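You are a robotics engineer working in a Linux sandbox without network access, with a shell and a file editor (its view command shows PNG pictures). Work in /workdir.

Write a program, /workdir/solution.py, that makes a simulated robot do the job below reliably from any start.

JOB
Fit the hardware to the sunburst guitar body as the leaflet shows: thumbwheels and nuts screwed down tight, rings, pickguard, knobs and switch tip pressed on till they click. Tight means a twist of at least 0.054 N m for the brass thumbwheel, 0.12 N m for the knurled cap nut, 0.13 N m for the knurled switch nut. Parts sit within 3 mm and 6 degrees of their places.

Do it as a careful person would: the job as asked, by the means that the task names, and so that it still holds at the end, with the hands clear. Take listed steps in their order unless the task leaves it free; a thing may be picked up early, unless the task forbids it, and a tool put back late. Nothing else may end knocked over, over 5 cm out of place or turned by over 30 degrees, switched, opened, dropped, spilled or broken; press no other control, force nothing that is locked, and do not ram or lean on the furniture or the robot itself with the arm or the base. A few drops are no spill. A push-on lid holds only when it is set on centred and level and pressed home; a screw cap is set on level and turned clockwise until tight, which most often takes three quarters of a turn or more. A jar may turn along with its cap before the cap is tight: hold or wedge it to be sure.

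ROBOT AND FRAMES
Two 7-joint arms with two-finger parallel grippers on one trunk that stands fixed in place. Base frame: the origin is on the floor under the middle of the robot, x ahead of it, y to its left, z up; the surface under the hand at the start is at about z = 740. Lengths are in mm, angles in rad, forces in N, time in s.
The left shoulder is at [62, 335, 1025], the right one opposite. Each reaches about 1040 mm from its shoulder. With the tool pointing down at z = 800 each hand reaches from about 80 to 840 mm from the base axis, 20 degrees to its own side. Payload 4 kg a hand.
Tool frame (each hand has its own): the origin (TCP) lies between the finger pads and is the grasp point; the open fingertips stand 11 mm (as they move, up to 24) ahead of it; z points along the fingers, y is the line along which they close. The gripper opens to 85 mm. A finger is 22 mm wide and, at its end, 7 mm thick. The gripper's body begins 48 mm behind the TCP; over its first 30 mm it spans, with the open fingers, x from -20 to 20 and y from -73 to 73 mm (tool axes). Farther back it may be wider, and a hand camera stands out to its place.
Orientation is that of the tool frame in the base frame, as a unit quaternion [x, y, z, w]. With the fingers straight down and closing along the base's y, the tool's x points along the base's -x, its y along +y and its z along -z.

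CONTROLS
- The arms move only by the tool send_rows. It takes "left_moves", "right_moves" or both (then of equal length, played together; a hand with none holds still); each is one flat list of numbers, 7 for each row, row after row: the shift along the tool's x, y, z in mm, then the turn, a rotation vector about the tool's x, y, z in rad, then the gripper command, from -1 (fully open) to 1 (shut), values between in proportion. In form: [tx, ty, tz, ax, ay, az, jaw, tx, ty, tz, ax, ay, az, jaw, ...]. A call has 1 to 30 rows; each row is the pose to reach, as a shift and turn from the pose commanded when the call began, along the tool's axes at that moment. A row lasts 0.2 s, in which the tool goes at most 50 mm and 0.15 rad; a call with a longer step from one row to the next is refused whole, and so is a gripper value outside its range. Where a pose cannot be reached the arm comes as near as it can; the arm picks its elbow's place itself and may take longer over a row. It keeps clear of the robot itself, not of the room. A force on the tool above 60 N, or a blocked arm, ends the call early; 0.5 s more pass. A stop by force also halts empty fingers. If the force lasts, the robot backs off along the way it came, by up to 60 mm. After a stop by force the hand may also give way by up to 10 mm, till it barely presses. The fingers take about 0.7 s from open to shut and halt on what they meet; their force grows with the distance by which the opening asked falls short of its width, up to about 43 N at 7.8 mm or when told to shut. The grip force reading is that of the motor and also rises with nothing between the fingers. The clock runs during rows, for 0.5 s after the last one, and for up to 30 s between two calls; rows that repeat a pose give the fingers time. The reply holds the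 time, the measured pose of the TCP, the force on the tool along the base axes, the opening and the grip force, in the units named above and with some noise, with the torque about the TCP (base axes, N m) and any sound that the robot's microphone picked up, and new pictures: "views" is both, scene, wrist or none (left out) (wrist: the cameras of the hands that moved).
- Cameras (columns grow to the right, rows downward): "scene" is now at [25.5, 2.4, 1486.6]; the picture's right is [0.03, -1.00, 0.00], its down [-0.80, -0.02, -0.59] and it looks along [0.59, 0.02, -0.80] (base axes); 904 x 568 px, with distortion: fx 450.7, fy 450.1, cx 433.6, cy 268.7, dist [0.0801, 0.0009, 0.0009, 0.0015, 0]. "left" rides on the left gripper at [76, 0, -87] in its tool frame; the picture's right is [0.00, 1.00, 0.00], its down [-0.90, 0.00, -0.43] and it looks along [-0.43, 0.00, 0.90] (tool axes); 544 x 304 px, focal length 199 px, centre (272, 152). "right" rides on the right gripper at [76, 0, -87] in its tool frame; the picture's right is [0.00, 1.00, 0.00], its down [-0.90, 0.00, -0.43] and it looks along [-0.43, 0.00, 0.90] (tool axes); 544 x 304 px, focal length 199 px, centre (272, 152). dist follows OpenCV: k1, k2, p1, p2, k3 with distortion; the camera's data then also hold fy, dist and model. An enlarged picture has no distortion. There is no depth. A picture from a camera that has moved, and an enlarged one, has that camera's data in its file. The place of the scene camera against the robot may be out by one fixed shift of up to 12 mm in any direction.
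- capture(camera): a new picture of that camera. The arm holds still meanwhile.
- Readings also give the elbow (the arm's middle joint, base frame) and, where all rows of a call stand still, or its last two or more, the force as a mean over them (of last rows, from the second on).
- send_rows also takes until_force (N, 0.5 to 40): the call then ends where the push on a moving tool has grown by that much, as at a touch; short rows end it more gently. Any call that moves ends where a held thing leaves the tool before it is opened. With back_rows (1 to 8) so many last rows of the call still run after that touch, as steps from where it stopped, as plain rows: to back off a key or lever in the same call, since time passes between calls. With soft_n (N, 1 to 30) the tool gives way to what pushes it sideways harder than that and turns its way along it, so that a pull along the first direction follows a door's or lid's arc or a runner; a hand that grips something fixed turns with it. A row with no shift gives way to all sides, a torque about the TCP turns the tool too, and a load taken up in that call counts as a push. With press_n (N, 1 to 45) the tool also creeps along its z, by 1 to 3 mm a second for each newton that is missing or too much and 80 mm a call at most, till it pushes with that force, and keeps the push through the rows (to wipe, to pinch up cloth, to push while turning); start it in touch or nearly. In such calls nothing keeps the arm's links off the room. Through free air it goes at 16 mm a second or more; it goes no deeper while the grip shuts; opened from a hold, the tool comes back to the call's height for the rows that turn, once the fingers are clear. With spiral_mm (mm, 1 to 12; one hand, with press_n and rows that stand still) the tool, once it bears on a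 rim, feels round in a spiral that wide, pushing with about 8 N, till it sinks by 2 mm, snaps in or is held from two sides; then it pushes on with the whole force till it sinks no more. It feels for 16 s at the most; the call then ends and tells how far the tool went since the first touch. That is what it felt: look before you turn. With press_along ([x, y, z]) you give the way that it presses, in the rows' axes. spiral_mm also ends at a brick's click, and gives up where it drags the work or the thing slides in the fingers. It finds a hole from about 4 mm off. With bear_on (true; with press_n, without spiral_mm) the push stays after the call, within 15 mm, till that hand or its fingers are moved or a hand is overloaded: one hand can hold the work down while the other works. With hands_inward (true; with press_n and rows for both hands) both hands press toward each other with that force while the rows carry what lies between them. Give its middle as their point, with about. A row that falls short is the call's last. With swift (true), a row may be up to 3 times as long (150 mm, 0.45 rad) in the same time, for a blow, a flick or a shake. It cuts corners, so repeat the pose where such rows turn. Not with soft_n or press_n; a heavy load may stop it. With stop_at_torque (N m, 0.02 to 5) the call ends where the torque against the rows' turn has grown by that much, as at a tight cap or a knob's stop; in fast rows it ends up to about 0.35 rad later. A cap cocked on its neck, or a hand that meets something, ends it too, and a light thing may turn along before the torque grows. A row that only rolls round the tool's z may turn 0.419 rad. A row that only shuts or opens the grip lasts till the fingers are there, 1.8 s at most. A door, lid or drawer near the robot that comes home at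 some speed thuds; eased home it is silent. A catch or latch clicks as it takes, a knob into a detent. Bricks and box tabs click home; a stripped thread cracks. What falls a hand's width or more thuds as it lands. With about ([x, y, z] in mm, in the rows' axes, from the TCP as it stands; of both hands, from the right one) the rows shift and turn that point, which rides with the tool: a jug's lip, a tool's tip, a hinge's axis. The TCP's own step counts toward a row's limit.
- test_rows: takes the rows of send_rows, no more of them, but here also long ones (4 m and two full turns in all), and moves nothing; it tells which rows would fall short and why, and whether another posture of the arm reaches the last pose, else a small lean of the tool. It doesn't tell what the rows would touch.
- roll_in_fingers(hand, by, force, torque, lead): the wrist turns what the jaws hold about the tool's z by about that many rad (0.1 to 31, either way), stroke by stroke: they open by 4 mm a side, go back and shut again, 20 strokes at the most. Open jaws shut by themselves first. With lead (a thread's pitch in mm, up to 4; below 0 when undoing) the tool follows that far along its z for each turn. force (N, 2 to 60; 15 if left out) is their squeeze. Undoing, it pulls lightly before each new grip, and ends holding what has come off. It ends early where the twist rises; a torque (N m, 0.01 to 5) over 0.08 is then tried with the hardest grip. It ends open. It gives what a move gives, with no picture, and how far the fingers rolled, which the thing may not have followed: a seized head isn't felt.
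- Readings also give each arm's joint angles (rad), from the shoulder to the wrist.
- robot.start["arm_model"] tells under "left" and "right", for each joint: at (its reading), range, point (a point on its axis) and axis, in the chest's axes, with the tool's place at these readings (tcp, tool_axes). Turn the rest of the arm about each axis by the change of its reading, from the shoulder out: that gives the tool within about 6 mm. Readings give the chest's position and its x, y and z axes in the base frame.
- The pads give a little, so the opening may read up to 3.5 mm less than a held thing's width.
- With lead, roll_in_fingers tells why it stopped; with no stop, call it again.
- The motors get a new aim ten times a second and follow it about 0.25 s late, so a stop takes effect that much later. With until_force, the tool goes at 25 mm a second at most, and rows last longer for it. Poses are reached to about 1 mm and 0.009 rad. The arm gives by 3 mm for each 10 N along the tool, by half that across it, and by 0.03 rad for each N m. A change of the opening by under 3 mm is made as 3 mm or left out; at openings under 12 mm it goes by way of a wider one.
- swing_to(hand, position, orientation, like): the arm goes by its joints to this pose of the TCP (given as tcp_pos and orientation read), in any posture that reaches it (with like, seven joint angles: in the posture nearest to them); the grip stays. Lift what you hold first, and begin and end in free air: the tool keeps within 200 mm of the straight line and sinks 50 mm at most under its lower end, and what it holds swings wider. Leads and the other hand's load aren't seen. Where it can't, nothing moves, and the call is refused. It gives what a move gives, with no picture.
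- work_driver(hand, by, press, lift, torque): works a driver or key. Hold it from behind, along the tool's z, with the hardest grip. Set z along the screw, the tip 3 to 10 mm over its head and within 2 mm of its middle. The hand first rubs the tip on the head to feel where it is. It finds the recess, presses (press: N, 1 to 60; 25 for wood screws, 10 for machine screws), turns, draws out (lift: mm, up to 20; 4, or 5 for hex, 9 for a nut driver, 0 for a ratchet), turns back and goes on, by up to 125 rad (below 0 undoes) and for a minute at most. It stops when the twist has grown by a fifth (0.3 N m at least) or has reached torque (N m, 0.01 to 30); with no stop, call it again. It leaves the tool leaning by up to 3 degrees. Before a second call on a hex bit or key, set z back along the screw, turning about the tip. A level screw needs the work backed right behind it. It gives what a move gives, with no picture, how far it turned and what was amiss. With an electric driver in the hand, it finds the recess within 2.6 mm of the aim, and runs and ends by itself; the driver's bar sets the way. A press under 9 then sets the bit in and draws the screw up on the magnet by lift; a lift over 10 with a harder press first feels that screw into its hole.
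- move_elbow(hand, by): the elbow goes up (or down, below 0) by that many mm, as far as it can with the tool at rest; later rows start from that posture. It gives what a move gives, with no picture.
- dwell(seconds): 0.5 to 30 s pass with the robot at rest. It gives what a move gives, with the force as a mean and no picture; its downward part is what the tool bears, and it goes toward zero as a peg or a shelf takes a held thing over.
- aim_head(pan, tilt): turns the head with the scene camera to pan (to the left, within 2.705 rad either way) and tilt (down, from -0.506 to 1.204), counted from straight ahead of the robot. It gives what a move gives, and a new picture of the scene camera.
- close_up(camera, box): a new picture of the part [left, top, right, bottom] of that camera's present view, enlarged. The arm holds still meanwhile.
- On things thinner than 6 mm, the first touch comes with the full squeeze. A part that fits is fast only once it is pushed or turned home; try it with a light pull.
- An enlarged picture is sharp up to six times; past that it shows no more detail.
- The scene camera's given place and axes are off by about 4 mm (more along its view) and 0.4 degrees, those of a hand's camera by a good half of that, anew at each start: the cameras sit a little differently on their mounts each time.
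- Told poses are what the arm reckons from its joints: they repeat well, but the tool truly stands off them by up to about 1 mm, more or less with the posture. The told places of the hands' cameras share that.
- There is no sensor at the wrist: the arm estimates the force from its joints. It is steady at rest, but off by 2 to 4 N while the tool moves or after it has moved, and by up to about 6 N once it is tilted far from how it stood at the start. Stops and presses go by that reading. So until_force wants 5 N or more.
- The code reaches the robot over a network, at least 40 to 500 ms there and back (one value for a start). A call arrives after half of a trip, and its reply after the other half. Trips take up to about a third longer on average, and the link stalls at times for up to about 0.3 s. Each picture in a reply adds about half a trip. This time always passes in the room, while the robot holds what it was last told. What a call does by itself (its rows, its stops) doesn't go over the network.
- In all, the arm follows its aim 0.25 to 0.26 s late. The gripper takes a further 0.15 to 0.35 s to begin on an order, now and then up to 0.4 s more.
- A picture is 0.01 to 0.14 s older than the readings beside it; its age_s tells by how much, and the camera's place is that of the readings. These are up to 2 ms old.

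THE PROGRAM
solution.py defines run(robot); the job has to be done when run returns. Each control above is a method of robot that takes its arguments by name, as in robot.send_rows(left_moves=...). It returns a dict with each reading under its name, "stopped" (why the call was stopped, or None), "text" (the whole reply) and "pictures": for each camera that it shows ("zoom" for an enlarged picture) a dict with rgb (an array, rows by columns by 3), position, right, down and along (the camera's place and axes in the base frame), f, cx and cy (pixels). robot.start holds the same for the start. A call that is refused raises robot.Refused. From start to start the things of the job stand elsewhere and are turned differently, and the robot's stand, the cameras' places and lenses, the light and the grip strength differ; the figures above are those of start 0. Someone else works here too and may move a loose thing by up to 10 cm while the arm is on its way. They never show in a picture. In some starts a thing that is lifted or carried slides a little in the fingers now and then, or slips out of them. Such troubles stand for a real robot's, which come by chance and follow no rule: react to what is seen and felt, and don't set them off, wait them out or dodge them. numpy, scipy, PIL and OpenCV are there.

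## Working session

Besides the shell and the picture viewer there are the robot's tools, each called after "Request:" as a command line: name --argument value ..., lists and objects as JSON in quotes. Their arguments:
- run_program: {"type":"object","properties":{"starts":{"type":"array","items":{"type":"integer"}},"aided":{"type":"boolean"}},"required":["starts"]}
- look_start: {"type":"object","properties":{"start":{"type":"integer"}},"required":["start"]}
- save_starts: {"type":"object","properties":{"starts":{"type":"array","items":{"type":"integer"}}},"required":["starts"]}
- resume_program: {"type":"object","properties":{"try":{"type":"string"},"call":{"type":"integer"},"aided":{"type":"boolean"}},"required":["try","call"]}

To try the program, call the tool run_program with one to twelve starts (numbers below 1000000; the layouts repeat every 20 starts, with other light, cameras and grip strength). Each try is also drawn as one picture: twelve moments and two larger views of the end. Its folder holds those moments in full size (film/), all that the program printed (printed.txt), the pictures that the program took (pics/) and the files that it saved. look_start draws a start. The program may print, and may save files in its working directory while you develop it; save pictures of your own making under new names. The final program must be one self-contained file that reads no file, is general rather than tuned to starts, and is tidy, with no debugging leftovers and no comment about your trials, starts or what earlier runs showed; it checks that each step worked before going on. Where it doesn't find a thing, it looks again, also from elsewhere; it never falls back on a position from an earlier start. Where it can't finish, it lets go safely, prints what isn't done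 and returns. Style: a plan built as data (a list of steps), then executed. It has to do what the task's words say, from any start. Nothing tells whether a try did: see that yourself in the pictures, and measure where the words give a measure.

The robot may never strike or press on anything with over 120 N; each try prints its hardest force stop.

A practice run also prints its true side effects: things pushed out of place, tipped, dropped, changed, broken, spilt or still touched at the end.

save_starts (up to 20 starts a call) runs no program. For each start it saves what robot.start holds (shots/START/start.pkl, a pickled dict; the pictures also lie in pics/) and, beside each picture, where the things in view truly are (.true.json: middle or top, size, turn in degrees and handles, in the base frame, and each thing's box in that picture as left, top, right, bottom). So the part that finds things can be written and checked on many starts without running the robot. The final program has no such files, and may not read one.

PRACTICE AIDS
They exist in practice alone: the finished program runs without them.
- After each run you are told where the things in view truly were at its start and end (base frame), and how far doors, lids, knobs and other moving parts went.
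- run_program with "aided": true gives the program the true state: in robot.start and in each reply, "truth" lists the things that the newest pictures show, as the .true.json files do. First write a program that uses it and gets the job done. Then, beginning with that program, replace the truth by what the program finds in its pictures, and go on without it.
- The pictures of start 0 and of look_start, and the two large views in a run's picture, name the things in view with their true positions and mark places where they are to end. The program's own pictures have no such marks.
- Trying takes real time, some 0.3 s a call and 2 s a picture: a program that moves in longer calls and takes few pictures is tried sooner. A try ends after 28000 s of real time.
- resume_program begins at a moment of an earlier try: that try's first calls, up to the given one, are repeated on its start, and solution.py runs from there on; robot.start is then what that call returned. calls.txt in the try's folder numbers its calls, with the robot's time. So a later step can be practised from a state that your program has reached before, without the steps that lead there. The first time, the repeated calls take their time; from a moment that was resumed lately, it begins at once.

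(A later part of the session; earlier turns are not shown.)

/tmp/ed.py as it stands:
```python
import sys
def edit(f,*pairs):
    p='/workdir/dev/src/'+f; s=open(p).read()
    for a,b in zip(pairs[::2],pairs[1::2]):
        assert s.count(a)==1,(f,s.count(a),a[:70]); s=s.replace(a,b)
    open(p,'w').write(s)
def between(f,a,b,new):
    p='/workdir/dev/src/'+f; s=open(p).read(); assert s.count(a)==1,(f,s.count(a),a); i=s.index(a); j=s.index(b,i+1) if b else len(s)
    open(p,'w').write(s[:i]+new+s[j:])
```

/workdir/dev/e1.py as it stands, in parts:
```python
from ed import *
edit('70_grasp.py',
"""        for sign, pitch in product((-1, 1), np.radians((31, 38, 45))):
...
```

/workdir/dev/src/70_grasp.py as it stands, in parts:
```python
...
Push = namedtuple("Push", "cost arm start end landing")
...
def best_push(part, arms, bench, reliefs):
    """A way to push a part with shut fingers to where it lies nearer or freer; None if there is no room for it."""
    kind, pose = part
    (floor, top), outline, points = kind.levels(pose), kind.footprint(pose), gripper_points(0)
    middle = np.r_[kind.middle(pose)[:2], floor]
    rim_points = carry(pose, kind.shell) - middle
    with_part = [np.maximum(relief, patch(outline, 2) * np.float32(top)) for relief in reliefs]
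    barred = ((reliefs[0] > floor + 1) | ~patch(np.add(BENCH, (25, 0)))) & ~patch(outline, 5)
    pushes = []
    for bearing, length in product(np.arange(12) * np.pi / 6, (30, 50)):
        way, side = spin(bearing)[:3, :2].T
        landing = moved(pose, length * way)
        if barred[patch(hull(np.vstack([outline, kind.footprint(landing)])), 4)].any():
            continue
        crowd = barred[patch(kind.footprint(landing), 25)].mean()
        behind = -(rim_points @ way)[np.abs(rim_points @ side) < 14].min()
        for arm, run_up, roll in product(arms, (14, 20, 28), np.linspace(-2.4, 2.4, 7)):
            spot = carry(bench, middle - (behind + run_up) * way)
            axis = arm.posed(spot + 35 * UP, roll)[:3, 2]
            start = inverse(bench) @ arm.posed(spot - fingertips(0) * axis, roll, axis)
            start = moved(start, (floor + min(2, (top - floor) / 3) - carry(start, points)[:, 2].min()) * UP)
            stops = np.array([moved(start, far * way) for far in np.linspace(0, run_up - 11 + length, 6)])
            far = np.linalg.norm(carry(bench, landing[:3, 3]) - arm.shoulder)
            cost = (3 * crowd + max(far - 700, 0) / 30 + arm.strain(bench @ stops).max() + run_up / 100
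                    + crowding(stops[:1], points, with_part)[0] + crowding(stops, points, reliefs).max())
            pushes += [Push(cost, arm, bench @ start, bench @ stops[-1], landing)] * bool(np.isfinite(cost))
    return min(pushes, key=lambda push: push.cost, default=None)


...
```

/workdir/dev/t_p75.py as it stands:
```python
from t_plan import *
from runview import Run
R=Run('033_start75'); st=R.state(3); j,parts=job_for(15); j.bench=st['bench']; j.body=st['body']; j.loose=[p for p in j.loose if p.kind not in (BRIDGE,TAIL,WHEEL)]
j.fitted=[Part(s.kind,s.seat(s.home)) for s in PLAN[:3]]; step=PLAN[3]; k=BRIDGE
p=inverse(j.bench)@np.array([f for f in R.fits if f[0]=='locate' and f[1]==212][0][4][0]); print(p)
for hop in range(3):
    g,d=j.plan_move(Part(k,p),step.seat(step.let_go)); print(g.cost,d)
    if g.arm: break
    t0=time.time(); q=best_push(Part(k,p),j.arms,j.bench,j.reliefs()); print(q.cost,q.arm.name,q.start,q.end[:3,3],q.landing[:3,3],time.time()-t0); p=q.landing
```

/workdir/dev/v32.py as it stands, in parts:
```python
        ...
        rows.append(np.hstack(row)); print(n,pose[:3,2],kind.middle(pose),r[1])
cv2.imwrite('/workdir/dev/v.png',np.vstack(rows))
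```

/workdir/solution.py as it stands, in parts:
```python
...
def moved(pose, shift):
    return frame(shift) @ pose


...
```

```bash
cd /workdir/dev; for s in 75 17 5; do echo "=== $s"; grep -E "TROUBLE|plan|locate|STEP|until10|pop" ../runs/034_start$s/log.txt | cut -c1-150; done
```

```text
=== 75
[20 58s] STEP tailpiece (0, 151) real 82
[27 71s]    locate tailpiece [ 654.4 -606.4  740.1] t4 off [ 2. -2.  0.] sup 0.68 2s
[27 71s]    plan direct right cost 0.29 w 19/4 tips [ 0.  -0.   2.5] pitch 0 pick tilt 4 1s
[27 71s]    plan PUSH right 0.39 [ 679.8 -591.7  766.2] t0 [-29. -16.   0.] [-26. -15.   0.] 1s
[40 105s]    locate tailpiece [ 635.3 -623.9  740.3] t0 off [ 7. -3. -0.] sup 0.57 1s
[40 105s]    plan direct right cost 0.16 w 19/4 tips [ 0.  -0.   1.8] pitch 0 pick tilt 0 0s
[65 155s] STEP pickup (0, 46.9) real 239
[72 167s]    locate pickup [630.6 212.7 748. ] t0 off [-3.  1.  0.] sup 0.66 1s
[72 167s]    plan direct left cost 0.34 w 38/4 tips [-0.  -0.  11.5] pitch 6 pick tilt 6 0s
[72 167s]    plan PUSH left 0.17 [593.1 234.4 774.2] t0 [ 29. -17.   0.] [ 26. -15.   0.] 2s
[84 195s]    locate pickup [651.6 205.3 747.8] t0 off [-5.  8. -0.] sup 0.72 1s
[84 195s]    plan direct left cost 0.34 w 38/4 tips [-0.  -0.  11.5] pitch 6 pick tilt 6 0s
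[109 246s] STEP pickup ring (0, 46.9) real 349
[117 260s]    locate pickup ring [693.6 364.7 739.8] t0 off [-0.  3. -0.] sup 0.70 2s
[117 260s]    plan direct left cost 0.69 w 47/4 tips [0.  0.2 2.5] pitch 6 pick tilt 6 1s
[117 260s]    plan PUSH none 0s
[154 341s] STEP gold knob (-113, 121) real 467
[161 352s]    locate gold knob [ 563.8 -610.8  739.9] t0 off [ 1. -1. -0.] sup 0.69 3s
[161 352s]    plan direct right cost 0.06 w 25/4 tips [ 0.  -0.   2.5] pitch 0 pick tilt 0 1s
[161 352s]    plan PUSH right 0.24 [ 531.4 -610.8  766.2] t0 [39. -0.  0.] [30.  0.  0.] 2s
[173 384s]    locate gold knob [ 592.8 -607.5  739.9] t0 off [-1.  3. -0.] sup 0.74 3s
[173 384s]    plan direct right cost 0.06 w 25/4 tips [ 0.  -2.5  2.5] pitch 0 pick tilt 0 1s
[210 459s] STEP switch tip (85.8, -115) real 606
[217 470s]    locate switch tip [ 474.5 -487.1  740. ] t0 off [ 0. -0. -0.] sup 0.71 3s
[217 470s]    plan direct right cost 0.26 w 12/4 tips [ 0.  -0.   3.6] pitch 0 pick tilt 0 1s
[217 470s]    plan PUSH none 0s
[255 554s] !! TROUBLE dev limit
=== 17
[23 58s] STEP tailpiece (0, 151) real 83
[33 75s]    locate tailpiece [ 746.5 -559.4  747.9] t0 off [ 1. -1. -0.] sup 0.57 1s
[33 75s]    plan direct right cost 0.39 w 19/4 tips [0.  0.2 3.3] pitch 6 pick tilt 6 1s
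[33 75s]    plan PUSH right 1.35 [ 796.7 -589.4  776.5] t12 [-46.  26.   0.] [-43.  25.   0.] 2s
[45 102s]    locate tailpiece [ 724.  -541.6  759.7] t27 off [20. -4. 11.] sup 0.11 2s
[49 110s]    locate tailpiece [ 718.5 -546.3  748. ] t0 off [ 15. -12.   0.] sup 0.06 6s
[56 127s]    locate tailpiece [ 740.9 -543.4  747.9] t0 off [-1. -1. -0.] sup 0.64 2s
[56 127s]    plan direct right cost 0.28 w 19/4 tips [ 0.  -0.   1.8] pitch 0 pick tilt 0 0s
[81 169s] STEP pickup (0, 46.9) real 272
[88 179s]    locate pickup [601.5 300.2 747.7] t0 off [-1. -0. -0.] sup 0.68 1s
[88 179s]    plan direct left cost 0.33 w 38/4 tips [-0.  -0.  11.5] pitch 6 pick tilt 6 0s
[88 179s]    plan PUSH left 0.17 [576.  344.2 774.2] t0 [ 17. -29.   0.] [ 15. -26.   0.] 2s
[100 204s]    locate pickup [613.2 289.8 747.6] t0 off [-3. 16. -0.] sup 0.67 2s
[100 204s]    plan direct left cost 0.36 w 38/4 tips [-0.  -0.  11.5] pitch 6 pick tilt 6 0s
[125 249s] STEP pickup ring (0, 46.9) real 374
[133 260s]    locate pickup ring [702.6 340.7 745. ] t6 off [-3. -1.  5.] sup 0.83 1s
[133 260s]    plan direct left cost 0.55 w 47/4 tips [0.  0.2 2.5] pitch 6 pick tilt 2 1s
[133 260s]    plan PUSH none 0s
[171 331s] STEP black knob (-100.4, 177) real 479
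[180 344s]    locate black knob [ 485.2 -420.2  739.9] t0 off [ 2. -1. -0.] sup 0.61 2s
[180 344s]    plan direct right cost 0.08 w 25/4 tips [ 0.  -0.   2.5] pitch 0 pick tilt 0 1s
[180 344s]    plan PUSH none 0s
[217 409s] STEP cap nut (-41, 151) real 567
[224 418s]    locate cap nut [ 733.8 -421.1  747.9] t0 off [ 2. -1. -0.] sup 0.60 3s
[224 418s]    plan direct right cost 0.12 w 16/4 tips [ 0.  -0.   2.5] pitch 0 pick tilt 0 1s
[224 418s]    plan PUSH right 0.79 [ 747.8 -396.7  774.2] t0 [-29. -51.   0.] [-25. -43.   0.] 1s
[236 447s]    locate cap nut [ 699.8 -453.4  747.6] t0 off [-9. 11. -0.] sup 0.54 2s
[236 447s]    plan direct right cost 0.34 w 16/4 tips [ 0.  -0.   2.5] pitch 0 pick tilt 0 1s
[289 632s] !! TROUBLE dev limit
=== 5
[23 64s] STEP tailpiece (0, 151) real 87
[33 84s]    locate tailpiece [ 723.1 -396.3  747.1] t10 off [ 1. -2.  7.] sup 0.67 1s
[33 84s]    plan direct right cost 1.04 w 19/4 tips [ 0.  30.5  0.3] pitch 6 pick tilt 2 3s
[33 84s]    plan PUSH none 0s
[60 144s] STEP pickup (0, 46.9) real 231
[67 156s]    locate pickup [544.4 254.2 747.8] t0 off [-3. -0. -0.] sup 0.59 2s
[67 156s]    plan direct left cost 0.02 w 38/4 tips [ 0.  -0.  10.8] pitch 0 pick tilt 0 1s
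[67 156s]    plan PUSH left 0.18 [592.1 254.1 774.2] t0 [-33.   0.   0.] [-30.   0.   0.] 2s
[79 184s]    locate pickup [524.2 259.3 748. ] t0 off [10.  5. -0.] sup 0.64 1s
[79 184s]    plan direct left cost 0.02 w 38/4 tips [ 0.  -0.  10.8] pitch 0 pick tilt 0 0s
[104 230s] STEP pickup ring (0, 46.9) real 352
[111 242s]    locate pickup ring [436.2 170.5 748.1] t0 off [-2.  1.  0.] sup 0.79 2s
[111 242s]    plan direct left cost 0.28 w 47/4 tips [ 0.  -0.   1.8] pitch 0 pick tilt 0 1s
[111 242s]    plan PUSH left 0.18 [385.3 141.2 774.3] t0 [29. 16.  0.] [26. 15.  0.] 2s
[123 272s]    locate pickup ring [444.4 180.6 747.9] t0 off [-18.  -5.  -0.] sup 0.82 2s
[123 272s]    plan direct left cost 0.31 w 47/4 tips [ 0.  -0.   1.8] pitch 0 pick tilt 0 0s
[161 349s] STEP gold knob (-113, 121) real 496
[168 362s]    locate gold knob [ 827.8 -472.3  740. ] t0 off [1. 1. 0.] sup 0.78 2s
[168 362s]    plan direct right cost 0.70 w 25/4 tips [ 0.  -2.9  5.6] pitch 18 pick tilt 18 1s
[168 362s]    plan PUSH right 4.30 [ 837.7 -499.1  768.9] t15 [-29.  51.   0.] [-25.  43.   0.] 2s
[181 400s]    locate gold knob [ 804.4 -426.5  740.4] t0 off [2. 2. 0.] sup 0.72 3s
[181 400s]    plan direct right cost 0.46 w 25/4 tips [ 0.  -0.5  4.1] pitch 12 pick tilt 12 0s
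[218 475s] STEP switch tip (85.8, -115) real 668
[225 486s]    locate switch tip [ 384.3 -432.3  740.2] t0 off [ 1. -1.  0.] sup 0.56 4s
[225 486s]    plan direct right cost 0.31 w 12/4 tips [ 0.  -2.5  8.1] pitch 0 pick tilt 0 2s
[225 486s]    plan PUSH none 0s
[263 574s] !! TROUBLE dev limit
```

```bash
cd /workdir/dev; python3 - <<'E'
from ed import *
edit('70_grasp.py','''            stops = np.array([moved(start, far * way) for far in np.linspace(0, run_up - 11 + length, 6)])
''','''            stops = np.array([moved(start, gone * way) for gone in np.linspace(0, run_up - 11 + length, 6)])
''','''            pushes += [Push(cost, arm, bench @ start, bench @ stops[-1], landing)] * bool(np.isfinite(cost))
''','''            if np.isfinite(cost):
                pushes.append(Push(cost, arm, bench @ start, bench @ stops[-1], landing))
''')
E
awk 'length>120' src/*.py; ./r.sh t_p75.py | tail -3; ./build.sh; rm -rf src_035; cp -r src src_035; cd ..; python3 -m pyflakes solution.py 2>&1 | head; grep -nE "open\(|pickle|DEV|truth|import " solution.py; grep -niE "#.*(start [0-9]|trial|earlier run|tried|test)" solution.py; tail -12 solution.py
```

```text
 [   0.47    0.     -0.88  768.26]
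 [   0.      0.      0.      1.  ]] [ 861.17 -449.08  768.26] [ 196.09 -287.62   -0.28] 1.9502558708190918
1.7466530502339512 None
1728 ../solution.py
python3.13: No module named pyflakes
10:import re
11:from collections import Counter, namedtuple
12:from functools import lru_cache
13:from itertools import product, takewhile
15:import cv2
16:import numpy as np
17:from scipy.optimize import least_squares
18:from scipy.spatial.transform import Rotation


def run(robot):
    job = Job(robot, PLAN)
    try:
        job.prepare()
        while job.todo:
            job.carry_out(job.todo[0])
            job.todo.pop(0)
    except Trouble as trouble:
        print(f"Stopped: {trouble}. Not fitted: {', '.join(step.kind.name for step in job.todo)}.")
    job.recover()
```

Request:
run_program --starts '[75,80,81,87,90,91,92,95,96,97,98,99]'

```text
start 75: the program ran to its end; ended at 2164 s after 840 calls; force stops 0; side effects: none; picture: runs/035_start75/film.png
truly, at the start (base frame, mm): chrome pickup middle [631.0, 213.0, 760.0], turned 180.0 degrees; chrome pickup middle [601.0, 352.0, 756.0], turned -164.0 degrees; saddle bridge middle [832.0, -403.0, 747.0], turned -5.0 degrees; tailpiece bar middle [655.0, -605.0, 746.0], turned -131.0 degrees; switch washer middle [660.0, -425.0, 756.0], turned -90.0 degrees; pickup ring middle [694.0, 365.0, 744.0], turned -103.0 degrees; pickup ring middle [861.0, 166.0, 748.0], turned 37.0 degrees; black pickguard middle [776.0, 222.0, 757.0], turned -90.0 degrees; brass thumbwheel middle [600.0, -470.0, 757.0], turned -90.0 degrees; knurled cap nut middle [758.0, -531.0, 754.0], turned 18.0 degrees; brass thumbwheel middle [600.0, -415.0, 757.0], turned -90.0 degrees; knurled cap nut middle [492.0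, -643.0, 746.0], turned -35.0 degrees; gold volume knob middle [564.0, -610.0, 748.0], turned -68.0 degrees; gold volume knob middle [550.0, -566.0, 753.0], turned -179.0 degrees; black tone knob middle [480.0, -407.0, 748.0], turned 79.0 degrees; knurled switch nut middle [660.0, -480.0, 758.0], turned -90.0 degrees
truly, at the end (base frame, mm): chrome pickup middle [651.0, -104.0, 786.0], turned 90.0 degrees; chrome pickup middle [651.0, -199.0, 786.0], turned 90.0 degrees; saddle bridge middle [650.0, -50.0, 799.0], turned 91.0 degrees; tailpiece bar middle [650.0, 0.0, 793.0], turned -89.0 degrees; switch washer middle [738.0, -266.0, 786.0], turned -75.0 degrees; pickup ring middle [651.0, -104.0, 789.0], turned -90.0 degrees; pickup ring middle [651.0, -198.0, 789.0], turned 90.0 degrees; black pickguard middle [575.0, -198.0, 793.0], turned -90.0 degrees; brass thumbwheel middle [687.0, -50.0, 790.0], turned -50.0 degrees; knurled cap nut middle [609.0, 0.0, 805.0], turned 0.0 degrees; brass thumbwheel middle [613.0, -50.0, 790.0], turned -65.0 degrees; knurled cap nut middle [691.0, 0.0, 805.0], turned -115.0 degrees; gold volume knob middle [537.0, -31.0, 795.0], turned -7.0 degrees; gold volume knob middle [553.0, -87.0, 795.0], turned -91.0 degrees; black tone knob middle [549.0, 25.0, 795.0], turned 78.0 degrees; knurled switch nut middle [738.0, -265.0, 790.0], turned -99.0 degrees
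pickup ring: the pickup ring is no longer where it was

start 80: the program ran to its end; ended at 1915 s after 800 calls; force stops 0; side effects: none; picture: runs/035_start80/film.png
truly, at the start (base frame, mm): chrome pickup middle [799.0, 328.0, 752.0], turned 19.0 degrees; chrome pickup middle [433.0, 298.0, 760.0], turned -8.0 degrees; saddle bridge middle [666.0, -414.0, 754.0], turned 66.0 degrees; tailpiece bar middle [645.0, -316.0, 754.0], turned 47.0 degrees; switch washer middle [555.0, -276.0, 756.0], turned -90.0 degrees; pickup ring middle [497.0, 506.0, 748.0], turned -125.0 degrees; pickup ring middle [416.0, 410.0, 752.0], turned 101.0 degrees; black pickguard middle [676.0, 372.0, 757.0], turned -90.0 degrees; brass thumbwheel middle [495.0, -321.0, 757.0], turned -90.0 degrees; knurled cap nut middle [614.0, -249.0, 754.0], turned -97.0 degrees; brass thumbwheel middle [495.0, -266.0, 757.0], turned -90.0 degrees; knurled cap nut middle [525.0, -489.0, 746.0], turned -45.0 degrees; gold volume knob middle [409.0, -470.0, 748.0], turned 134.0 degrees; gold volume knob middle [388.0, -313.0, 753.0], turned -102.0 degrees; black tone knob middle [659.0, -470.0, 748.0], turned -1.0 degrees; knurled switch nut middle [555.0, -331.0, 758.0], turned -90.0 degrees
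truly, at the end (base frame, mm): chrome pickup middle [552.0, -48.0, 786.0], turned -90.0 degrees; chrome pickup middle [552.0, 47.0, 786.0], turned -90.0 degrees; saddle bridge middle [551.0, 101.0, 799.0], turned -90.0 degrees; tailpiece bar middle [551.0, 150.0, 793.0], turned 90.0 degrees; switch washer middle [638.0, -116.0, 786.0], turned -116.0 degrees; pickup ring middle [552.0, -48.0, 789.0], turned 90.0 degrees; pickup ring middle [551.0, 46.0, 789.0], turned 90.0 degrees; black pickguard middle [475.0, -47.0, 793.0], turned -90.0 degrees; brass thumbwheel middle [588.0, 100.0, 790.0], turned -35.0 degrees; knurled cap nut middle [510.0, 150.0, 805.0], turned -95.0 degrees; brass thumbwheel middle [514.0, 100.0, 790.0], turned -43.0 degrees; knurled cap nut middle [592.0, 150.0, 805.0], turned -95.0 degrees; gold volume knob middle [438.0, 120.0, 795.0], turned -158.0 degrees; gold volume knob middle [453.0, 64.0, 795.0], turned -51.0 degrees; black tone knob middle [450.0, 176.0, 795.0], turned 105.0 degrees; knurled switch nut middle [638.0, -116.0, 790.0], turned -94.0 degrees

start 81: the program ran to its end; ended at 2113 s after 867 calls; force stops 0; side effects: none; picture: runs/035_start81/film.png
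truly, at the start (base frame, mm): chrome pickup middle [486.0, 269.0, 760.0], turned -88.0 degrees; chrome pickup middle [488.0, 151.0, 760.0], turned 92.0 degrees; saddle bridge middle [651.0, -500.0, 755.0], turned -179.0 degrees; tailpiece bar middle [812.0, -436.0, 750.0], turned -103.0 degrees; switch washer middle [610.0, -425.0, 756.0], turned -90.0 degrees; pickup ring middle [624.0, 277.0, 752.0], turned 2.0 degrees; pickup ring middle [603.0, 182.0, 752.0], turned -88.0 degrees; black pickguard middle [713.0, 227.0, 757.0], turned -88.0 degrees; brass thumbwheel middle [550.0, -470.0, 757.0], turned -90.0 degrees; knurled cap nut middle [456.0, -420.0, 754.0], turned 160.0 degrees; brass thumbwheel middle [550.0, -415.0, 757.0], turned -90.0 degrees; knurled cap nut middle [576.0, -636.0, 746.0], turned 59.0 degrees; gold volume knob middle [499.0, -511.0, 756.0], turned -167.0 degrees; gold volume knob middle [713.0, -399.0, 756.0], turned 101.0 degrees; black tone knob middle [692.0, -582.0, 748.0], turned -67.0 degrees; knurled switch nut middle [610.0, -480.0, 758.0], turned -90.0 degrees
truly, at the end (base frame, mm): chrome pickup middle [600.0, -105.0, 786.0], turned -90.0 degrees; chrome pickup middle [602.0, -198.0, 786.0], turned -89.0 degrees; saddle bridge middle [600.0, -50.0, 799.0], turned -90.0 degrees; tailpiece bar middle [600.0, 0.0, 793.0], turned -90.0 degrees; switch washer middle [687.0, -266.0, 786.0], turned -30.0 degrees; pickup ring middle [601.0, -104.0, 789.0], turned -90.0 degrees; pickup ring middle [601.0, -198.0, 789.0], turned -90.0 degrees; black pickguard middle [525.0, -198.0, 793.0], turned -90.0 degrees; brass thumbwheel middle [637.0, -50.0, 790.0], turned -62.0 degrees; knurled cap nut middle [559.0, 0.0, 805.0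], turned -148.0 degrees; brass thumbwheel middle [563.0, -50.0, 790.0], turned -53.0 degrees; knurled cap nut middle [641.0, 0.0, 805.0], turned 105.0 degrees; gold volume knob middle [503.0, -87.0, 795.0], turned -121.0 degrees; gold volume knob middle [487.0, -31.0, 795.0], turned 145.0 degrees; black tone knob middle [499.0, 25.0, 795.0], turned -23.0 degrees; knurled switch nut middle [688.0, -265.0, 790.0], turned -77.0 degrees
pickup ring: the fingers closed to 0.0 mm, not on the pickup ring
pickguard: the fingers closed to 0.0 mm, not on the pickguard

start 87: the program ran to its end; ended at 1800 s after 806 calls; force stops 0; side effects: none; picture: runs/035_start87/film.png
truly, at the start (base frame, mm): chrome pickup middle [491.0, 478.0, 760.0], turned 46.0 degrees; chrome pickup middle [543.0, 302.0, 760.0], turned -23.0 degrees; saddle bridge middle [697.0, -384.0, 755.0], turned 5.0 degrees; tailpiece bar middle [883.0, -218.0, 746.0], turned -89.0 degrees; switch washer middle [660.0, -275.0, 756.0], turned -90.0 degrees; pickup ring middle [663.0, 461.0, 752.0], turned 37.0 degrees; pickup ring middle [647.0, 337.0, 752.0], turned -92.0 degrees; black pickguard middle [759.0, 375.0, 757.0], turned -92.0 degrees; brass thumbwheel middle [600.0, -320.0, 757.0], turned -90.0 degrees; knurled cap nut middle [486.0, -385.0, 746.0], turned -117.0 degrees; brass thumbwheel middle [600.0, -265.0, 757.0], turned -90.0 degrees; knurled cap nut middle [918.0, -297.0, 746.0], turned 4.0 degrees; gold volume knob middle [470.0, -333.0, 748.0], turned 160.0 degrees; gold volume knob middle [632.0, -433.0, 748.0], turned -162.0 degrees; black tone knob middle [503.0, -482.0, 748.0], turned 76.0 degrees; knurled switch nut middle [660.0, -330.0, 758.0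], turned -90.0 degrees
truly, at the end (base frame, mm): chrome pickup middle [653.0, 46.0, 786.0], turned -90.0 degrees; chrome pickup middle [652.0, -47.0, 786.0], turned -90.0 degrees; saddle bridge middle [652.0, 101.0, 799.0], turned 90.0 degrees; tailpiece bar middle [652.0, 151.0, 793.0], turned -90.0 degrees; switch washer middle [738.0, -116.0, 786.0], turned -61.0 degrees; pickup ring middle [652.0, -47.0, 789.0], turned -90.0 degrees; pickup ring middle [652.0, 47.0, 789.0], turned -91.0 degrees; black pickguard middle [576.0, -46.0, 793.0], turned -90.0 degrees; brass thumbwheel middle [689.0, 101.0, 790.0], turned -170.0 degrees; knurled cap nut middle [611.0, 151.0, 805.0], turned -108.0 degrees; brass thumbwheel middle [615.0, 101.0, 790.0], turned -83.0 degrees; knurled cap nut middle [693.0, 151.0, 805.0], turned -2.0 degrees; gold volume knob middle [554.0, 65.0, 795.0], turned 174.0 degrees; gold volume knob middle [539.0, 121.0, 795.0], turned -86.0 degrees; black tone knob middle [551.0, 177.0, 795.0], turned 166.0 degrees; knurled switch nut middle [738.0, -115.0, 790.0], turned -69.0 degrees

start 90: the program ran to its end; ended at 2155 s after 925 calls; force stops 0; side effects: none; picture: runs/035_start90/film.png
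truly, at the start (base frame, mm): chrome pickup middle [318.0, 468.0, 760.0], turned -14.0 degrees; chrome pickup middle [390.0, 313.0, 760.0], turned -112.0 degrees; saddle bridge middle [530.0, -448.0, 751.0], turned 163.0 degrees; tailpiece bar middle [622.0, -360.0, 754.0], turned -158.0 degrees; switch washer middle [460.0, -275.0, 756.0], turned -90.0 degrees; pickup ring middle [672.0, 303.0, 744.0], turned -11.0 degrees; pickup ring middle [468.0, 423.0, 752.0], turned -134.0 degrees; black pickguard middle [565.0, 387.0, 757.0], turned -89.0 degrees; brass thumbwheel middle [400.0, -320.0, 757.0], turned -90.0 degrees; knurled cap nut middle [436.0, -222.0, 746.0], turned -25.0 degrees; brass thumbwheel middle [400.0, -265.0, 757.0], turned -90.0 degrees; knurled cap nut middle [562.0, -287.0, 754.0], turned -128.0 degrees; gold volume knob middle [359.0, -363.0, 756.0], turned 85.0 degrees; gold volume knob middle [310.0, -443.0, 748.0], turned -69.0 degrees; black tone knob middle [277.0, -315.0, 748.0], turned 60.0 degrees; knurled switch nut middle [460.0, -330.0, 758.0], turned -90.0 degrees
truly, at the end (base frame, mm): chrome pickup middle [452.0, -47.0, 786.0], turned 91.0 degrees; chrome pickup middle [452.0, 47.0, 786.0], turned -90.0 degrees; saddle bridge middle [452.0, 101.0, 799.0], turned -90.0 degrees; tailpiece bar middle [452.0, 150.0, 793.0], turned 89.0 degrees; switch washer middle [538.0, -116.0, 786.0], turned -80.0 degrees; pickup ring middle [451.0, -47.0, 789.0], turned -88.0 degrees; pickup ring middle [452.0, 47.0, 789.0], turned 89.0 degrees; black pickguard middle [375.0, -46.0, 793.0], turned -90.0 degrees; brass thumbwheel middle [415.0, 101.0, 790.0], turned -43.0 degrees; knurled cap nut middle [493.0, 150.0, 805.0], turned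 23.0 degrees; brass thumbwheel middle [489.0, 100.0, 790.0], turned -57.0 degrees; knurled cap nut middle [411.0, 151.0, 805.0], turned -96.0 degrees; gold volume knob middle [354.0, 65.0, 795.0], turned 144.0 degrees; gold volume knob middle [339.0, 121.0, 795.0], turned 82.0 degrees; black tone knob middle [351.0, 177.0, 795.0], turned 90.0 degrees; knurled switch nut middle [537.0, -116.0, 790.0], turned -97.0 degrees
tailpiece: the tailpiece slipped from the fingers
pickup: the pickup is no longer where it was
switch tip: the right arm fell short
switch tip: the switch tip slipped from the fingers

start 91: the program ran to its end; ended at 2033 s after 930 calls; force stops 0; side effects: none; picture: runs/035_start91/film.png
truly, at the start (base frame, mm): chrome pickup middle [299.0, 487.0, 757.0], turned 64.0 degrees; chrome pickup middle [370.0, 373.0, 760.0], turned 5.0 degrees; saddle bridge middle [466.0, -448.0, 747.0], turned 104.0 degrees; tailpiece bar middle [587.0, -362.0, 754.0], turned -1.0 degrees; switch washer middle [460.0, -275.0, 756.0], turned -90.0 degrees; pickup ring middle [460.0, 503.0, 749.0], turned 5.0 degrees; pickup ring middle [459.0, 304.0, 752.0], turned -107.0 degrees; black pickguard middle [576.0, 372.0, 757.0], turned -90.0 degrees; brass thumbwheel middle [400.0, -320.0, 757.0], turned -90.0 degrees; knurled cap nut middle [346.0, -482.0, 746.0], turned -77.0 degrees; brass thumbwheel middle [400.0, -265.0, 757.0], turned -90.0 degrees; knurled cap nut middle [684.0, -329.0, 746.0], turned 45.0 degrees; gold volume knob middle [301.0, -274.0, 756.0], turned 75.0 degrees; gold volume knob middle [266.0, -97.0, 748.0], turned -121.0 degrees; black tone knob middle [388.0, -465.0, 748.0], turned -15.0 degrees; knurled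 switch nut middle [460.0, -330.0, 758.0], turned -90.0 degrees
truly, at the end (base frame, mm): chrome pickup middle [452.0, -48.0, 786.0], turned -89.0 degrees; chrome pickup middle [451.0, 46.0, 786.0], turned -90.0 degrees; saddle bridge middle [450.0, 100.0, 799.0], turned -90.0 degrees; tailpiece bar middle [450.0, 150.0, 793.0], turned 91.0 degrees; switch washer middle [540.0, -114.0, 786.0], turned -69.0 degrees; pickup ring middle [452.0, -48.0, 789.0], turned -89.0 degrees; pickup ring middle [451.0, 46.0, 789.0], turned -90.0 degrees; black pickguard middle [376.0, -48.0, 793.0], turned -90.0 degrees; brass thumbwheel middle [413.0, 99.0, 790.0], turned -43.0 degrees; knurled cap nut middle [491.0, 151.0, 805.0], turned 164.0 degrees; brass thumbwheel middle [487.0, 100.0, 790.0], turned -58.0 degrees; knurled cap nut middle [409.0, 149.0, 805.0], turned 131.0 degrees; gold volume knob middle [353.0, 63.0, 795.0], turned 89.0 degrees; gold volume knob middle [337.0, 118.0, 795.0], turned -106.0 degrees; black tone knob middle [348.0, 175.0, 795.0], turned 61.0 degrees; knurled switch nut middle [539.0, -115.0, 790.0], turned -77.0 degrees
cap nut: the cap nut slipped from the fingers
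cap nut: the fingers closed to 0.0 mm, not on the cap nut
pickup: the pickup slipped from the fingers

start 92: the program ran to its end; ended at 1832 s after 794 calls; force stops 0; side effects: none; picture: runs/035_start92/film.png
truly, at the start (base frame, mm): chrome pickup middle [372.0, 315.0, 760.0], turned -15.0 degrees; chrome pickup middle [450.0, 416.0, 752.0], turned -26.0 degrees; saddle bridge middle [711.0, -478.0, 747.0], turned -171.0 degrees; tailpiece bar middle [638.0, -460.0, 754.0], turned 48.0 degrees; switch washer middle [510.0, -375.0, 756.0], turned -90.0 degrees; pickup ring middle [358.0, 200.0, 752.0], turned 111.0 degrees; pickup ring middle [495.0, 201.0, 752.0], turned 41.0 degrees; black pickguard middle [626.0, 272.0, 757.0], turned -90.0 degrees; brass thumbwheel middle [450.0, -420.0, 757.0], turned -90.0 degrees; knurled cap nut middle [372.0, -321.0, 746.0], turned -109.0 degrees; brass thumbwheel middle [450.0, -365.0, 757.0], turned -90.0 degrees; knurled cap nut middle [653.0, -396.0, 754.0], turned -69.0 degrees; gold volume knob middle [529.0, -564.0, 748.0], turned 121.0 degrees; gold volume knob middle [310.0, -196.0, 748.0], turned 156.0 degrees; black tone knob middle [429.0, -555.0, 748.0], turned -16.0 degrees; knurled switch nut middle [510.0, -430.0, 758.0], turned -90.0 degrees
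truly, at the end (base frame, mm): chrome pickup middle [501.0, -54.0, 786.0], turned -90.0 degrees; chrome pickup middle [501.0, -149.0, 786.0], turned -90.0 degrees; saddle bridge middle [501.0, -1.0, 799.0], turned -90.0 degrees; tailpiece bar middle [502.0, 50.0, 793.0], turned -91.0 degrees; switch washer middle [585.0, -217.0, 786.0], turned -55.0 degrees; pickup ring middle [501.0, -54.0, 789.0], turned 89.0 degrees; pickup ring middle [500.0, -148.0, 789.0], turned -91.0 degrees; black pickguard middle [424.0, -147.0, 793.0], turned -90.0 degrees; brass thumbwheel middle [538.0, 0.0, 790.0], turned -20.0 degrees; knurled cap nut middle [542.0, 50.0, 805.0], turned -61.0 degrees; brass thumbwheel middle [464.0, 0.0, 790.0], turned -59.0 degrees; knurled cap nut middle [460.0, 50.0, 805.0], turned -47.0 degrees; gold volume knob middle [388.0, 20.0, 795.0], turned -163.0 degrees; gold volume knob middle [403.0, -36.0, 795.0], turned 171.0 degrees; black tone knob middle [400.0, 76.0, 795.0], turned 77.0 degrees; knurled switch nut middle [586.0, -217.0, 790.0], turned -66.0 degrees

start 95: the program ran to its end; ended at 2092 s after 860 calls; force stops 0; side effects: none; picture: runs/035_start95/film.png
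truly, at the start (base frame, mm): chrome pickup middle [631.0, 213.0, 760.0], turned 180.0 degrees; chrome pickup middle [601.0, 351.0, 756.0], turned -164.0 degrees; saddle bridge middle [832.0, -403.0, 747.0], turned -5.0 degrees; tailpiece bar middle [655.0, -605.0, 746.0], turned -131.0 degrees; switch washer middle [660.0, -425.0, 756.0], turned -90.0 degrees; pickup ring middle [694.0, 365.0, 744.0], turned -103.0 degrees; pickup ring middle [861.0, 166.0, 748.0], turned 37.0 degrees; black pickguard middle [776.0, 222.0, 757.0], turned -90.0 degrees; brass thumbwheel middle [600.0, -470.0, 757.0], turned -90.0 degrees; knurled cap nut middle [758.0, -531.0, 754.0], turned 18.0 degrees; brass thumbwheel middle [600.0, -415.0, 757.0], turned -90.0 degrees; knurled cap nut middle [492.0, -643.0, 746.0], turned -35.0 degrees; gold volume knob middle [564.0, -611.0, 748.0], turned -68.0 degrees; gold volume knob middle [550.0, -566.0, 753.0], turned -179.0 degrees; black tone knob middle [480.0, -407.0, 748.0], turned 79.0 degrees; knurled switch nut middle [660.0, -480.0, 758.0], turned -90.0 degrees
truly, at the end (base frame, mm): chrome pickup middle [650.0, -105.0, 786.0], turned 90.0 degrees; chrome pickup middle [651.0, -199.0, 786.0], turned 90.0 degrees; saddle bridge middle [650.0, -51.0, 799.0], turned 91.0 degrees; tailpiece bar middle [650.0, -1.0, 793.0], turned -90.0 degrees; switch washer middle [737.0, -266.0, 786.0], turned -66.0 degrees; pickup ring middle [651.0, -198.0, 789.0], turned 90.0 degrees; pickup ring middle [651.0, -104.0, 789.0], turned 89.0 degrees; black pickguard middle [575.0, -198.0, 793.0], turned -89.0 degrees; brass thumbwheel middle [688.0, -50.0, 790.0], turned -65.0 degrees; knurled cap nut middle [609.0, -1.0, 805.0],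 turned 24.0 degrees; brass thumbwheel middle [614.0, -51.0, 790.0], turned -55.0 degrees; knurled cap nut middle [691.0, 0.0, 805.0], turned 45.0 degrees; gold volume knob middle [553.0, -87.0, 795.0], turned -8.0 degrees; gold volume knob middle [537.0, -31.0, 795.0], turned -103.0 degrees; black tone knob middle [549.0, 25.0, 795.0], turned 77.0 degrees; knurled switch nut middle [737.0, -266.0, 790.0], turned -93.0 degrees

start 96: the program ran to its end; ended at 2293 s after 945 calls; force stops 0; side effects: none; picture: runs/035_start96/film.png
truly, at the start (base frame, mm): chrome pickup middle [400.0, 402.0, 752.0], turned 101.0 degrees; chrome pickup middle [422.0, 282.0, 760.0], turned -166.0 degrees; saddle bridge middle [746.0, -420.0, 752.0], turned 74.0 degrees; tailpiece bar middle [494.0, -581.0, 746.0], turned -46.0 degrees; switch washer middle [560.0, -375.0, 756.0], turned -90.0 degrees; pickup ring middle [576.0, 404.0, 744.0], turned -96.0 degrees; pickup ring middle [798.0, 246.0, 744.0], turned -39.0 degrees; black pickguard middle [676.0, 272.0, 757.0], turned -90.0 degrees; brass thumbwheel middle [500.0, -420.0, 757.0], turned -90.0 degrees; knurled cap nut middle [741.0, -333.0, 746.0], turned 51.0 degrees; brass thumbwheel middle [500.0, -365.0, 757.0], turned -90.0 degrees; knurled cap nut middle [657.0, -478.0, 754.0], turned 60.0 degrees; gold volume knob middle [411.0, -317.0, 753.0], turned 2.0 degrees; gold volume knob middle [368.0, -470.0, 748.0], turned -171.0 degrees; black tone knob middle [606.0, -443.0, 756.0], turned -105.0 degrees; knurled switch nut middle [560.0, -430.0, 758.0], turned -90.0 degrees
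truly, at the end (base frame, mm): chrome pickup middle [552.0, -149.0, 786.0], turned 91.0 degrees; chrome pickup middle [550.0, -55.0, 786.0], turned -89.0 degrees; saddle bridge middle [548.0, 0.0, 799.0], turned -89.0 degrees; tailpiece bar middle [547.0, 49.0, 793.0], turned 91.0 degrees; switch washer middle [638.0, -214.0, 786.0], turned -67.0 degrees; pickup ring middle [551.0, -148.0, 789.0], turned -89.0 degrees; pickup ring middle [549.0, -54.0, 789.0], turned 91.0 degrees; black pickguard middle [475.0, -149.0, 793.0], turned -88.0 degrees; brass thumbwheel middle [585.0, 1.0, 790.0], turned -51.0 degrees; knurled cap nut middle [588.0, 51.0, 805.0], turned -124.0 degrees; brass thumbwheel middle [511.0, -1.0, 790.0], turned -51.0 degrees; knurled cap nut middle [506.0, 49.0, 805.0], turned 70.0 degrees; gold volume knob middle [434.0, 17.0, 795.0], turned -7.0 degrees; gold volume knob middle [451.0, -38.0, 795.0], turned -50.0 degrees; black tone knob middle [445.0, 73.0, 795.0], turned -44.0 degrees; knurled switch nut middle [639.0, -214.0, 790.0], turned -94.0 degrees
cap nut: the cap nut slipped from the fingers
cap nut: the cap nut slipped from the fingers
cap nut: the cap nut slipped from the fingers
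pickup: the pickup slipped from the fingers

start 97: the program ran to its end; ended at 1963 s after 851 calls; force stops 0; side effects: none; picture: runs/035_start97/film.png
truly, at the start (base frame, mm): chrome pickup middle [602.0, 300.0, 760.0], turned -15.0 degrees; chrome pickup middle [513.0, 274.0, 760.0], turned 0.0 degrees; saddle bridge middle [689.0, -372.0, 747.0], turned 86.0 degrees; tailpiece bar middle [747.0, -560.0, 754.0], turned 77.0 degrees; switch washer middle [669.0, -429.0, 756.0], turned -91.0 degrees; pickup ring middle [703.0, 341.0, 750.0], turned 14.0 degrees; pickup ring middle [658.0, 125.0, 751.0], turned 87.0 degrees; black pickguard middle [780.0, 224.0, 757.0], turned -89.0 degrees; brass thumbwheel middle [608.0, -473.0, 757.0], turned -91.0 degrees; knurled cap nut middle [826.0, -451.0, 754.0], turned -17.0 degrees; brass thumbwheel middle [609.0, -418.0, 757.0], turned -91.0 degrees; knurled cap nut middle [734.0, -421.0, 754.0], turned -72.0 degrees; gold volume knob middle [570.0, -536.0, 756.0], turned -14.0 degrees; gold volume knob middle [664.0, -628.0, 748.0], turned -49.0 degrees; black tone knob middle [485.0, -421.0, 748.0], turned -50.0 degrees; knurled switch nut middle [668.0, -484.0, 758.0], turned -91.0 degrees
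truly, at the end (base frame, mm): chrome pickup middle [653.0, -103.0, 786.0], turned -90.0 degrees; chrome pickup middle [653.0, -198.0, 786.0], turned -90.0 degrees; saddle bridge middle [653.0, -50.0, 799.0], turned 90.0 degrees; tailpiece bar middle [653.0, 1.0, 793.0], turned 89.0 degrees; switch washer middle [739.0, -265.0, 786.0], turned -74.0 degrees; pickup ring middle [653.0, -103.0, 789.0], turned -91.0 degrees; pickup ring middle [653.0, -197.0, 789.0], turned -90.0 degrees; black pickguard middle [577.0, -196.0, 793.0], turned -90.0 degrees; brass thumbwheel middle [690.0, -49.0, 790.0], turned -68.0 degrees; knurled cap nut middle [694.0, 1.0, 805.0], turned 26.0 degrees; brass thumbwheel middle [616.0, -49.0, 790.0], turned -55.0 degrees; knurled cap nut middle [612.0, 1.0, 805.0], turned -67.0 degrees; gold volume knob middle [555.0, -85.0, 795.0], turned 31.0 degrees; gold volume knob middle [540.0, -29.0, 795.0], turned -1.0 degrees; black tone knob middle [552.0, 27.0, 795.0], turned -52.0 degrees; knurled switch nut middle [739.0, -265.0, 790.0], turned -97.0 degrees
bridge: the fingers closed to 0.0 mm, not on the bridge

start 98: the program ran to its end; ended at 1987 s after 797 calls; force stops 0; side effects: none; picture: runs/035_start98/film.png
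truly, at the start (base frame, mm): chrome pickup middle [470.0, 506.0, 752.0], turned -85.0 degrees; chrome pickup middle [491.0, 301.0, 760.0], turned -73.0 degrees; saddle bridge middle [485.0, -476.0, 747.0], turned 31.0 degrees; tailpiece bar middle [735.0, -390.0, 752.0], turned 68.0 degrees; switch washer middle [560.0, -275.0, 756.0], turned -90.0 degrees; pickup ring middle [784.0, 319.0, 744.0], turned 146.0 degrees; pickup ring middle [588.0, 348.0, 752.0], turned 90.0 degrees; black pickguard middle [676.0, 372.0, 757.0], turned -90.0 degrees; brass thumbwheel middle [500.0, -320.0, 757.0], turned -90.0 degrees; knurled cap nut middle [605.0, -368.0, 754.0], turned 177.0 degrees; brass thumbwheel middle [500.0, -265.0, 757.0], turned -90.0 degrees; knurled cap nut middle [818.0, -241.0, 746.0], turned 111.0 degrees; gold volume knob middle [600.0, -451.0, 748.0], turned -21.0 degrees; gold volume knob middle [369.0, -333.0, 748.0], turned 139.0 degrees; black tone knob middle [425.0, -452.0, 748.0], turned -110.0 degrees; knurled switch nut middle [560.0, -330.0, 758.0], turned -90.0 degrees
truly, at the end (base frame, mm): chrome pickup middle [552.0, 45.0, 786.0], turned -90.0 degrees; chrome pickup middle [551.0, -49.0, 786.0], turned -91.0 degrees; saddle bridge middle [552.0, 99.0, 799.0], turned 90.0 degrees; tailpiece bar middle [552.0, 149.0, 793.0], turned 89.0 degrees; switch washer middle [636.0, -117.0, 786.0], turned -68.0 degrees; pickup ring middle [550.0, -49.0, 789.0], turned -91.0 degrees; pickup ring middle [551.0, 45.0, 789.0], turned 89.0 degrees; black pickguard middle [474.0, -47.0, 793.0], turned -91.0 degrees; brass thumbwheel middle [589.0, 99.0, 790.0], turned -38.0 degrees; knurled cap nut middle [511.0, 150.0, 805.0], turned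 -138.0 degrees; brass thumbwheel middle [515.0, 100.0, 790.0], turned -38.0 degrees; knurled cap nut middle [593.0, 149.0, 805.0], turned 24.0 degrees; gold volume knob middle [439.0, 120.0, 795.0], turned 52.0 degrees; gold volume knob middle [453.0, 64.0, 795.0], turned -105.0 degrees; black tone knob middle [451.0, 176.0, 795.0], turned -37.0 degrees; knurled switch nut middle [636.0, -117.0, 790.0], turned -94.0 degrees

start 99: the program ran to its end; ended at 2030 s after 911 calls; force stops 0; side effects: none; picture: runs/035_start99/film.png
truly, at the start (base frame, mm): chrome pickup middle [462.0, 507.0, 752.0], turned 119.0 degrees; chrome pickup middle [471.0, 348.0, 760.0], turned 162.0 degrees; saddle bridge middle [463.0, -219.0, 747.0], turned -88.0 degrees; tailpiece bar middle [692.0, -331.0, 754.0], turned -169.0 degrees; switch washer middle [560.0, -275.0, 756.0], turned -90.0 degrees; pickup ring middle [586.0, 399.0, 752.0], turned -43.0 degrees; pickup ring middle [575.0, 302.0, 752.0], turned -74.0 degrees; black pickguard middle [676.0, 372.0, 757.0], turned -90.0 degrees; brass thumbwheel middle [500.0, -320.0, 757.0], turned -90.0 degrees; knurled cap nut middle [458.0, -478.0, 746.0], turned -180.0 degrees; brass thumbwheel middle [500.0, -265.0, 757.0], turned -90.0 degrees; knurled cap nut middle [606.0, -392.0, 754.0], turned 150.0 degrees; gold volume knob middle [387.0, -335.0, 748.0], turned -85.0 degrees; gold volume knob middle [682.0, -450.0, 748.0], turned -13.0 degrees; black tone knob middle [375.0, -232.0, 748.0], turned -133.0 degrees; knurled switch nut middle [560.0, -330.0, 758.0], turned -90.0 degrees
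truly, at the end (base frame, mm): chrome pickup middle [554.0, -48.0, 786.0], turned 91.0 degrees; chrome pickup middle [552.0, 46.0, 786.0], turned 91.0 degrees; saddle bridge middle [552.0, 100.0, 799.0], turned -90.0 degrees; tailpiece bar middle [551.0, 150.0, 793.0], turned -89.0 degrees; switch washer middle [640.0, -115.0, 786.0], turned -119.0 degrees; pickup ring middle [552.0, 46.0, 789.0], turned 91.0 degrees; pickup ring middle [553.0, -48.0, 789.0], turned 91.0 degrees; black pickguard middle [477.0, -48.0, 793.0], turned -89.0 degrees; brass thumbwheel middle [514.0, 100.0, 790.0], turned -21.0 degrees; knurled cap nut middle [592.0, 151.0, 805.0], turned 107.0 degrees; brass thumbwheel middle [588.0, 101.0, 790.0], turned -74.0 degrees; knurled cap nut middle [510.0, 150.0, 805.0], turned 175.0 degrees; gold volume knob middle [454.0, 63.0, 795.0], turned -97.0 degrees; gold volume knob middle [438.0, 119.0, 795.0], turned 47.0 degrees; black tone knob middle [449.0, 175.0, 795.0], turned -105.0 degrees; knurled switch nut middle [640.0, -115.0, 790.0], turned -93.0 degrees
bridge: the bridge slipped from the fingers
pickup: the pickup slipped from the fingers
pickup ring: the pickup ring slipped from the fingers
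gold knob: the gold knob slipped from the fingers
```

```bash
cd /workdir/runs; ls 035_start87; cmp 035_start87/solution.py ../solution.py && echo same; for d in 035_start87 035_start97 035_start80; do echo $d; awk '{t=$2; dt=t-p; p=t; s=(dt>5.8&&dt<7.6&&$4=="send_rows")?"S":($4=="close_up"?"c":"."); printf "%s", s} NR==175{exit}' $d/calls.txt; echo; done
cd /workdir/dev; cat > v35.py <<'E'
import glob,cv2,numpy as np
tiles=[]
for s in (75,80,81,87,90,91,92,95,96,97,98,99):
    F=sorted(glob.glob(f'/workdir/runs/035_start{s}/pics/*_zoom.png'),key=lambda f:int(f.split('/')[-1].split('_')[0]))
    im=cv2.imread(F[-1]); h,w=im.shape[:2]; k=min(h,w); im=cv2.resize(im[(h-k)//2:(h+k)//2,(w-k)//2:(w+k)//2],(300,300),interpolation=cv2.INTER_AREA)
    cv2.putText(im,str(s),(5,25),0,0.9,(255,255,255),2); tiles.append(im)
cv2.imwrite('/workdir/dev/v.png',np.vstack([np.hstack(tiles[i:i+4]) for i in (0,4,8)]))
E
python3 v35.py; for d in ../runs/0{26,31}_start{27,47}; do [ -d $d ] && { echo $d; sed -n '/STEP thumbwheel/,/STEP tailpiece/p' $d/log.txt | grep -E "STEP|stop_|inspect" | cut -c1-170; }; done
```

```text
calls.txt
film
film.png
pics
printed.txt
solution.py
same
035_start87
.....ccc.c.c.cS.c.c.cS..cc.c.c..c......c.cc.........c.c..........................c.c.c.c..c......c.cc.........c.c.......................c.c....cc..c.cS.c......c.cc.........c.c
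035_start97
....ccc.c.c.cS....c.c.c....cc.c.c..c......c.cc.........c.c......................c.c.c.c..c......c.cc.........c.c......................c.c...cc.c.c..c......c.cc.........c.c.cc.
035_start80
.....ccc.c.c.cS....c.c.cS..cc.c.c..c......c.cc.........c.c.......................c.c.c.c..c......c.cc.....S....c.c........................c.c...cc.c.c..c......c.cc.........c.c
../runs/026_start27
[20 56s] STEP thumbwheel (-37, 101) real 97
[53 110s]    inspect shift [ 0.16 -0.63  5.24] turn [-0.  0. -0.] sup 0.55
[72 245s]     r stop_0.22 [618.   99.9 811.8] F [1.1, 1.2, -0.3] w 17.70 el 1147 ['stop 8 : the torque grew by the amount asked; the commanded ']
[79 253s]    inspect shift [-0.34  0.31  0.18] turn [ 0.1  0.  -0. ] sup 0.61
[79 253s] STEP thumbwheel (37, 101) real 419
[108 301s]    inspect shift [-0.92 -0.62  4.09] turn [ 0.1  0.  -0. ] sup 0.69
[126 422s]     l stop_0.22 [689.8 100.1 812.1] F [-0.1, 0.2, 1.3] w 18.40 el 1185 ['stop 2 : the torque grew by the amount asked; the commanded ']
[133 430s]    inspect shift [-1.22 -0.28 -0.78] turn [ 0.2  0.1 -0. ] sup 0.78
[133 430s] STEP tailpiece (0, 151) real 683
../runs/031_start47
[22 61s] STEP thumbwheel (-37, 101) real 77
[56 125s]    inspect shift [-0.25 -0.43  4.94] turn [-0.2  0.  -0. ] sup 0.65
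[76 267s]     r stop_0.22 [615.2 101.2 812.8] F [-1.4, -1.1, -1.2] w 17.60 el 1151 ['stop 7 : the torque grew by the amount asked; the commanded ']
[83 278s]    inspect shift [-0.26  0.16  0.09] turn [ 0.1  0.2 -0. ] sup 0.74
[83 278s] STEP thumbwheel (37, 101) real 405
[112 336s]    inspect shift [-0.29 -0.45  4.33] turn [ 0.1 -0.  -0. ] sup 0.72
[132 467s]     l stop_0.22 [689.5 100.4 812.1] F [-0.7, 0.6, -2.0] w 18.80 el 1183 ['stop 3 : the torque grew by the amount asked; the commanded ']
[139 477s]    inspect shift [-0.34 -0.23 -0.07] turn [ 0.1 -0.  -0. ] sup 0.78
[139 477s] STEP tailpiece (0, 151) real 743
```

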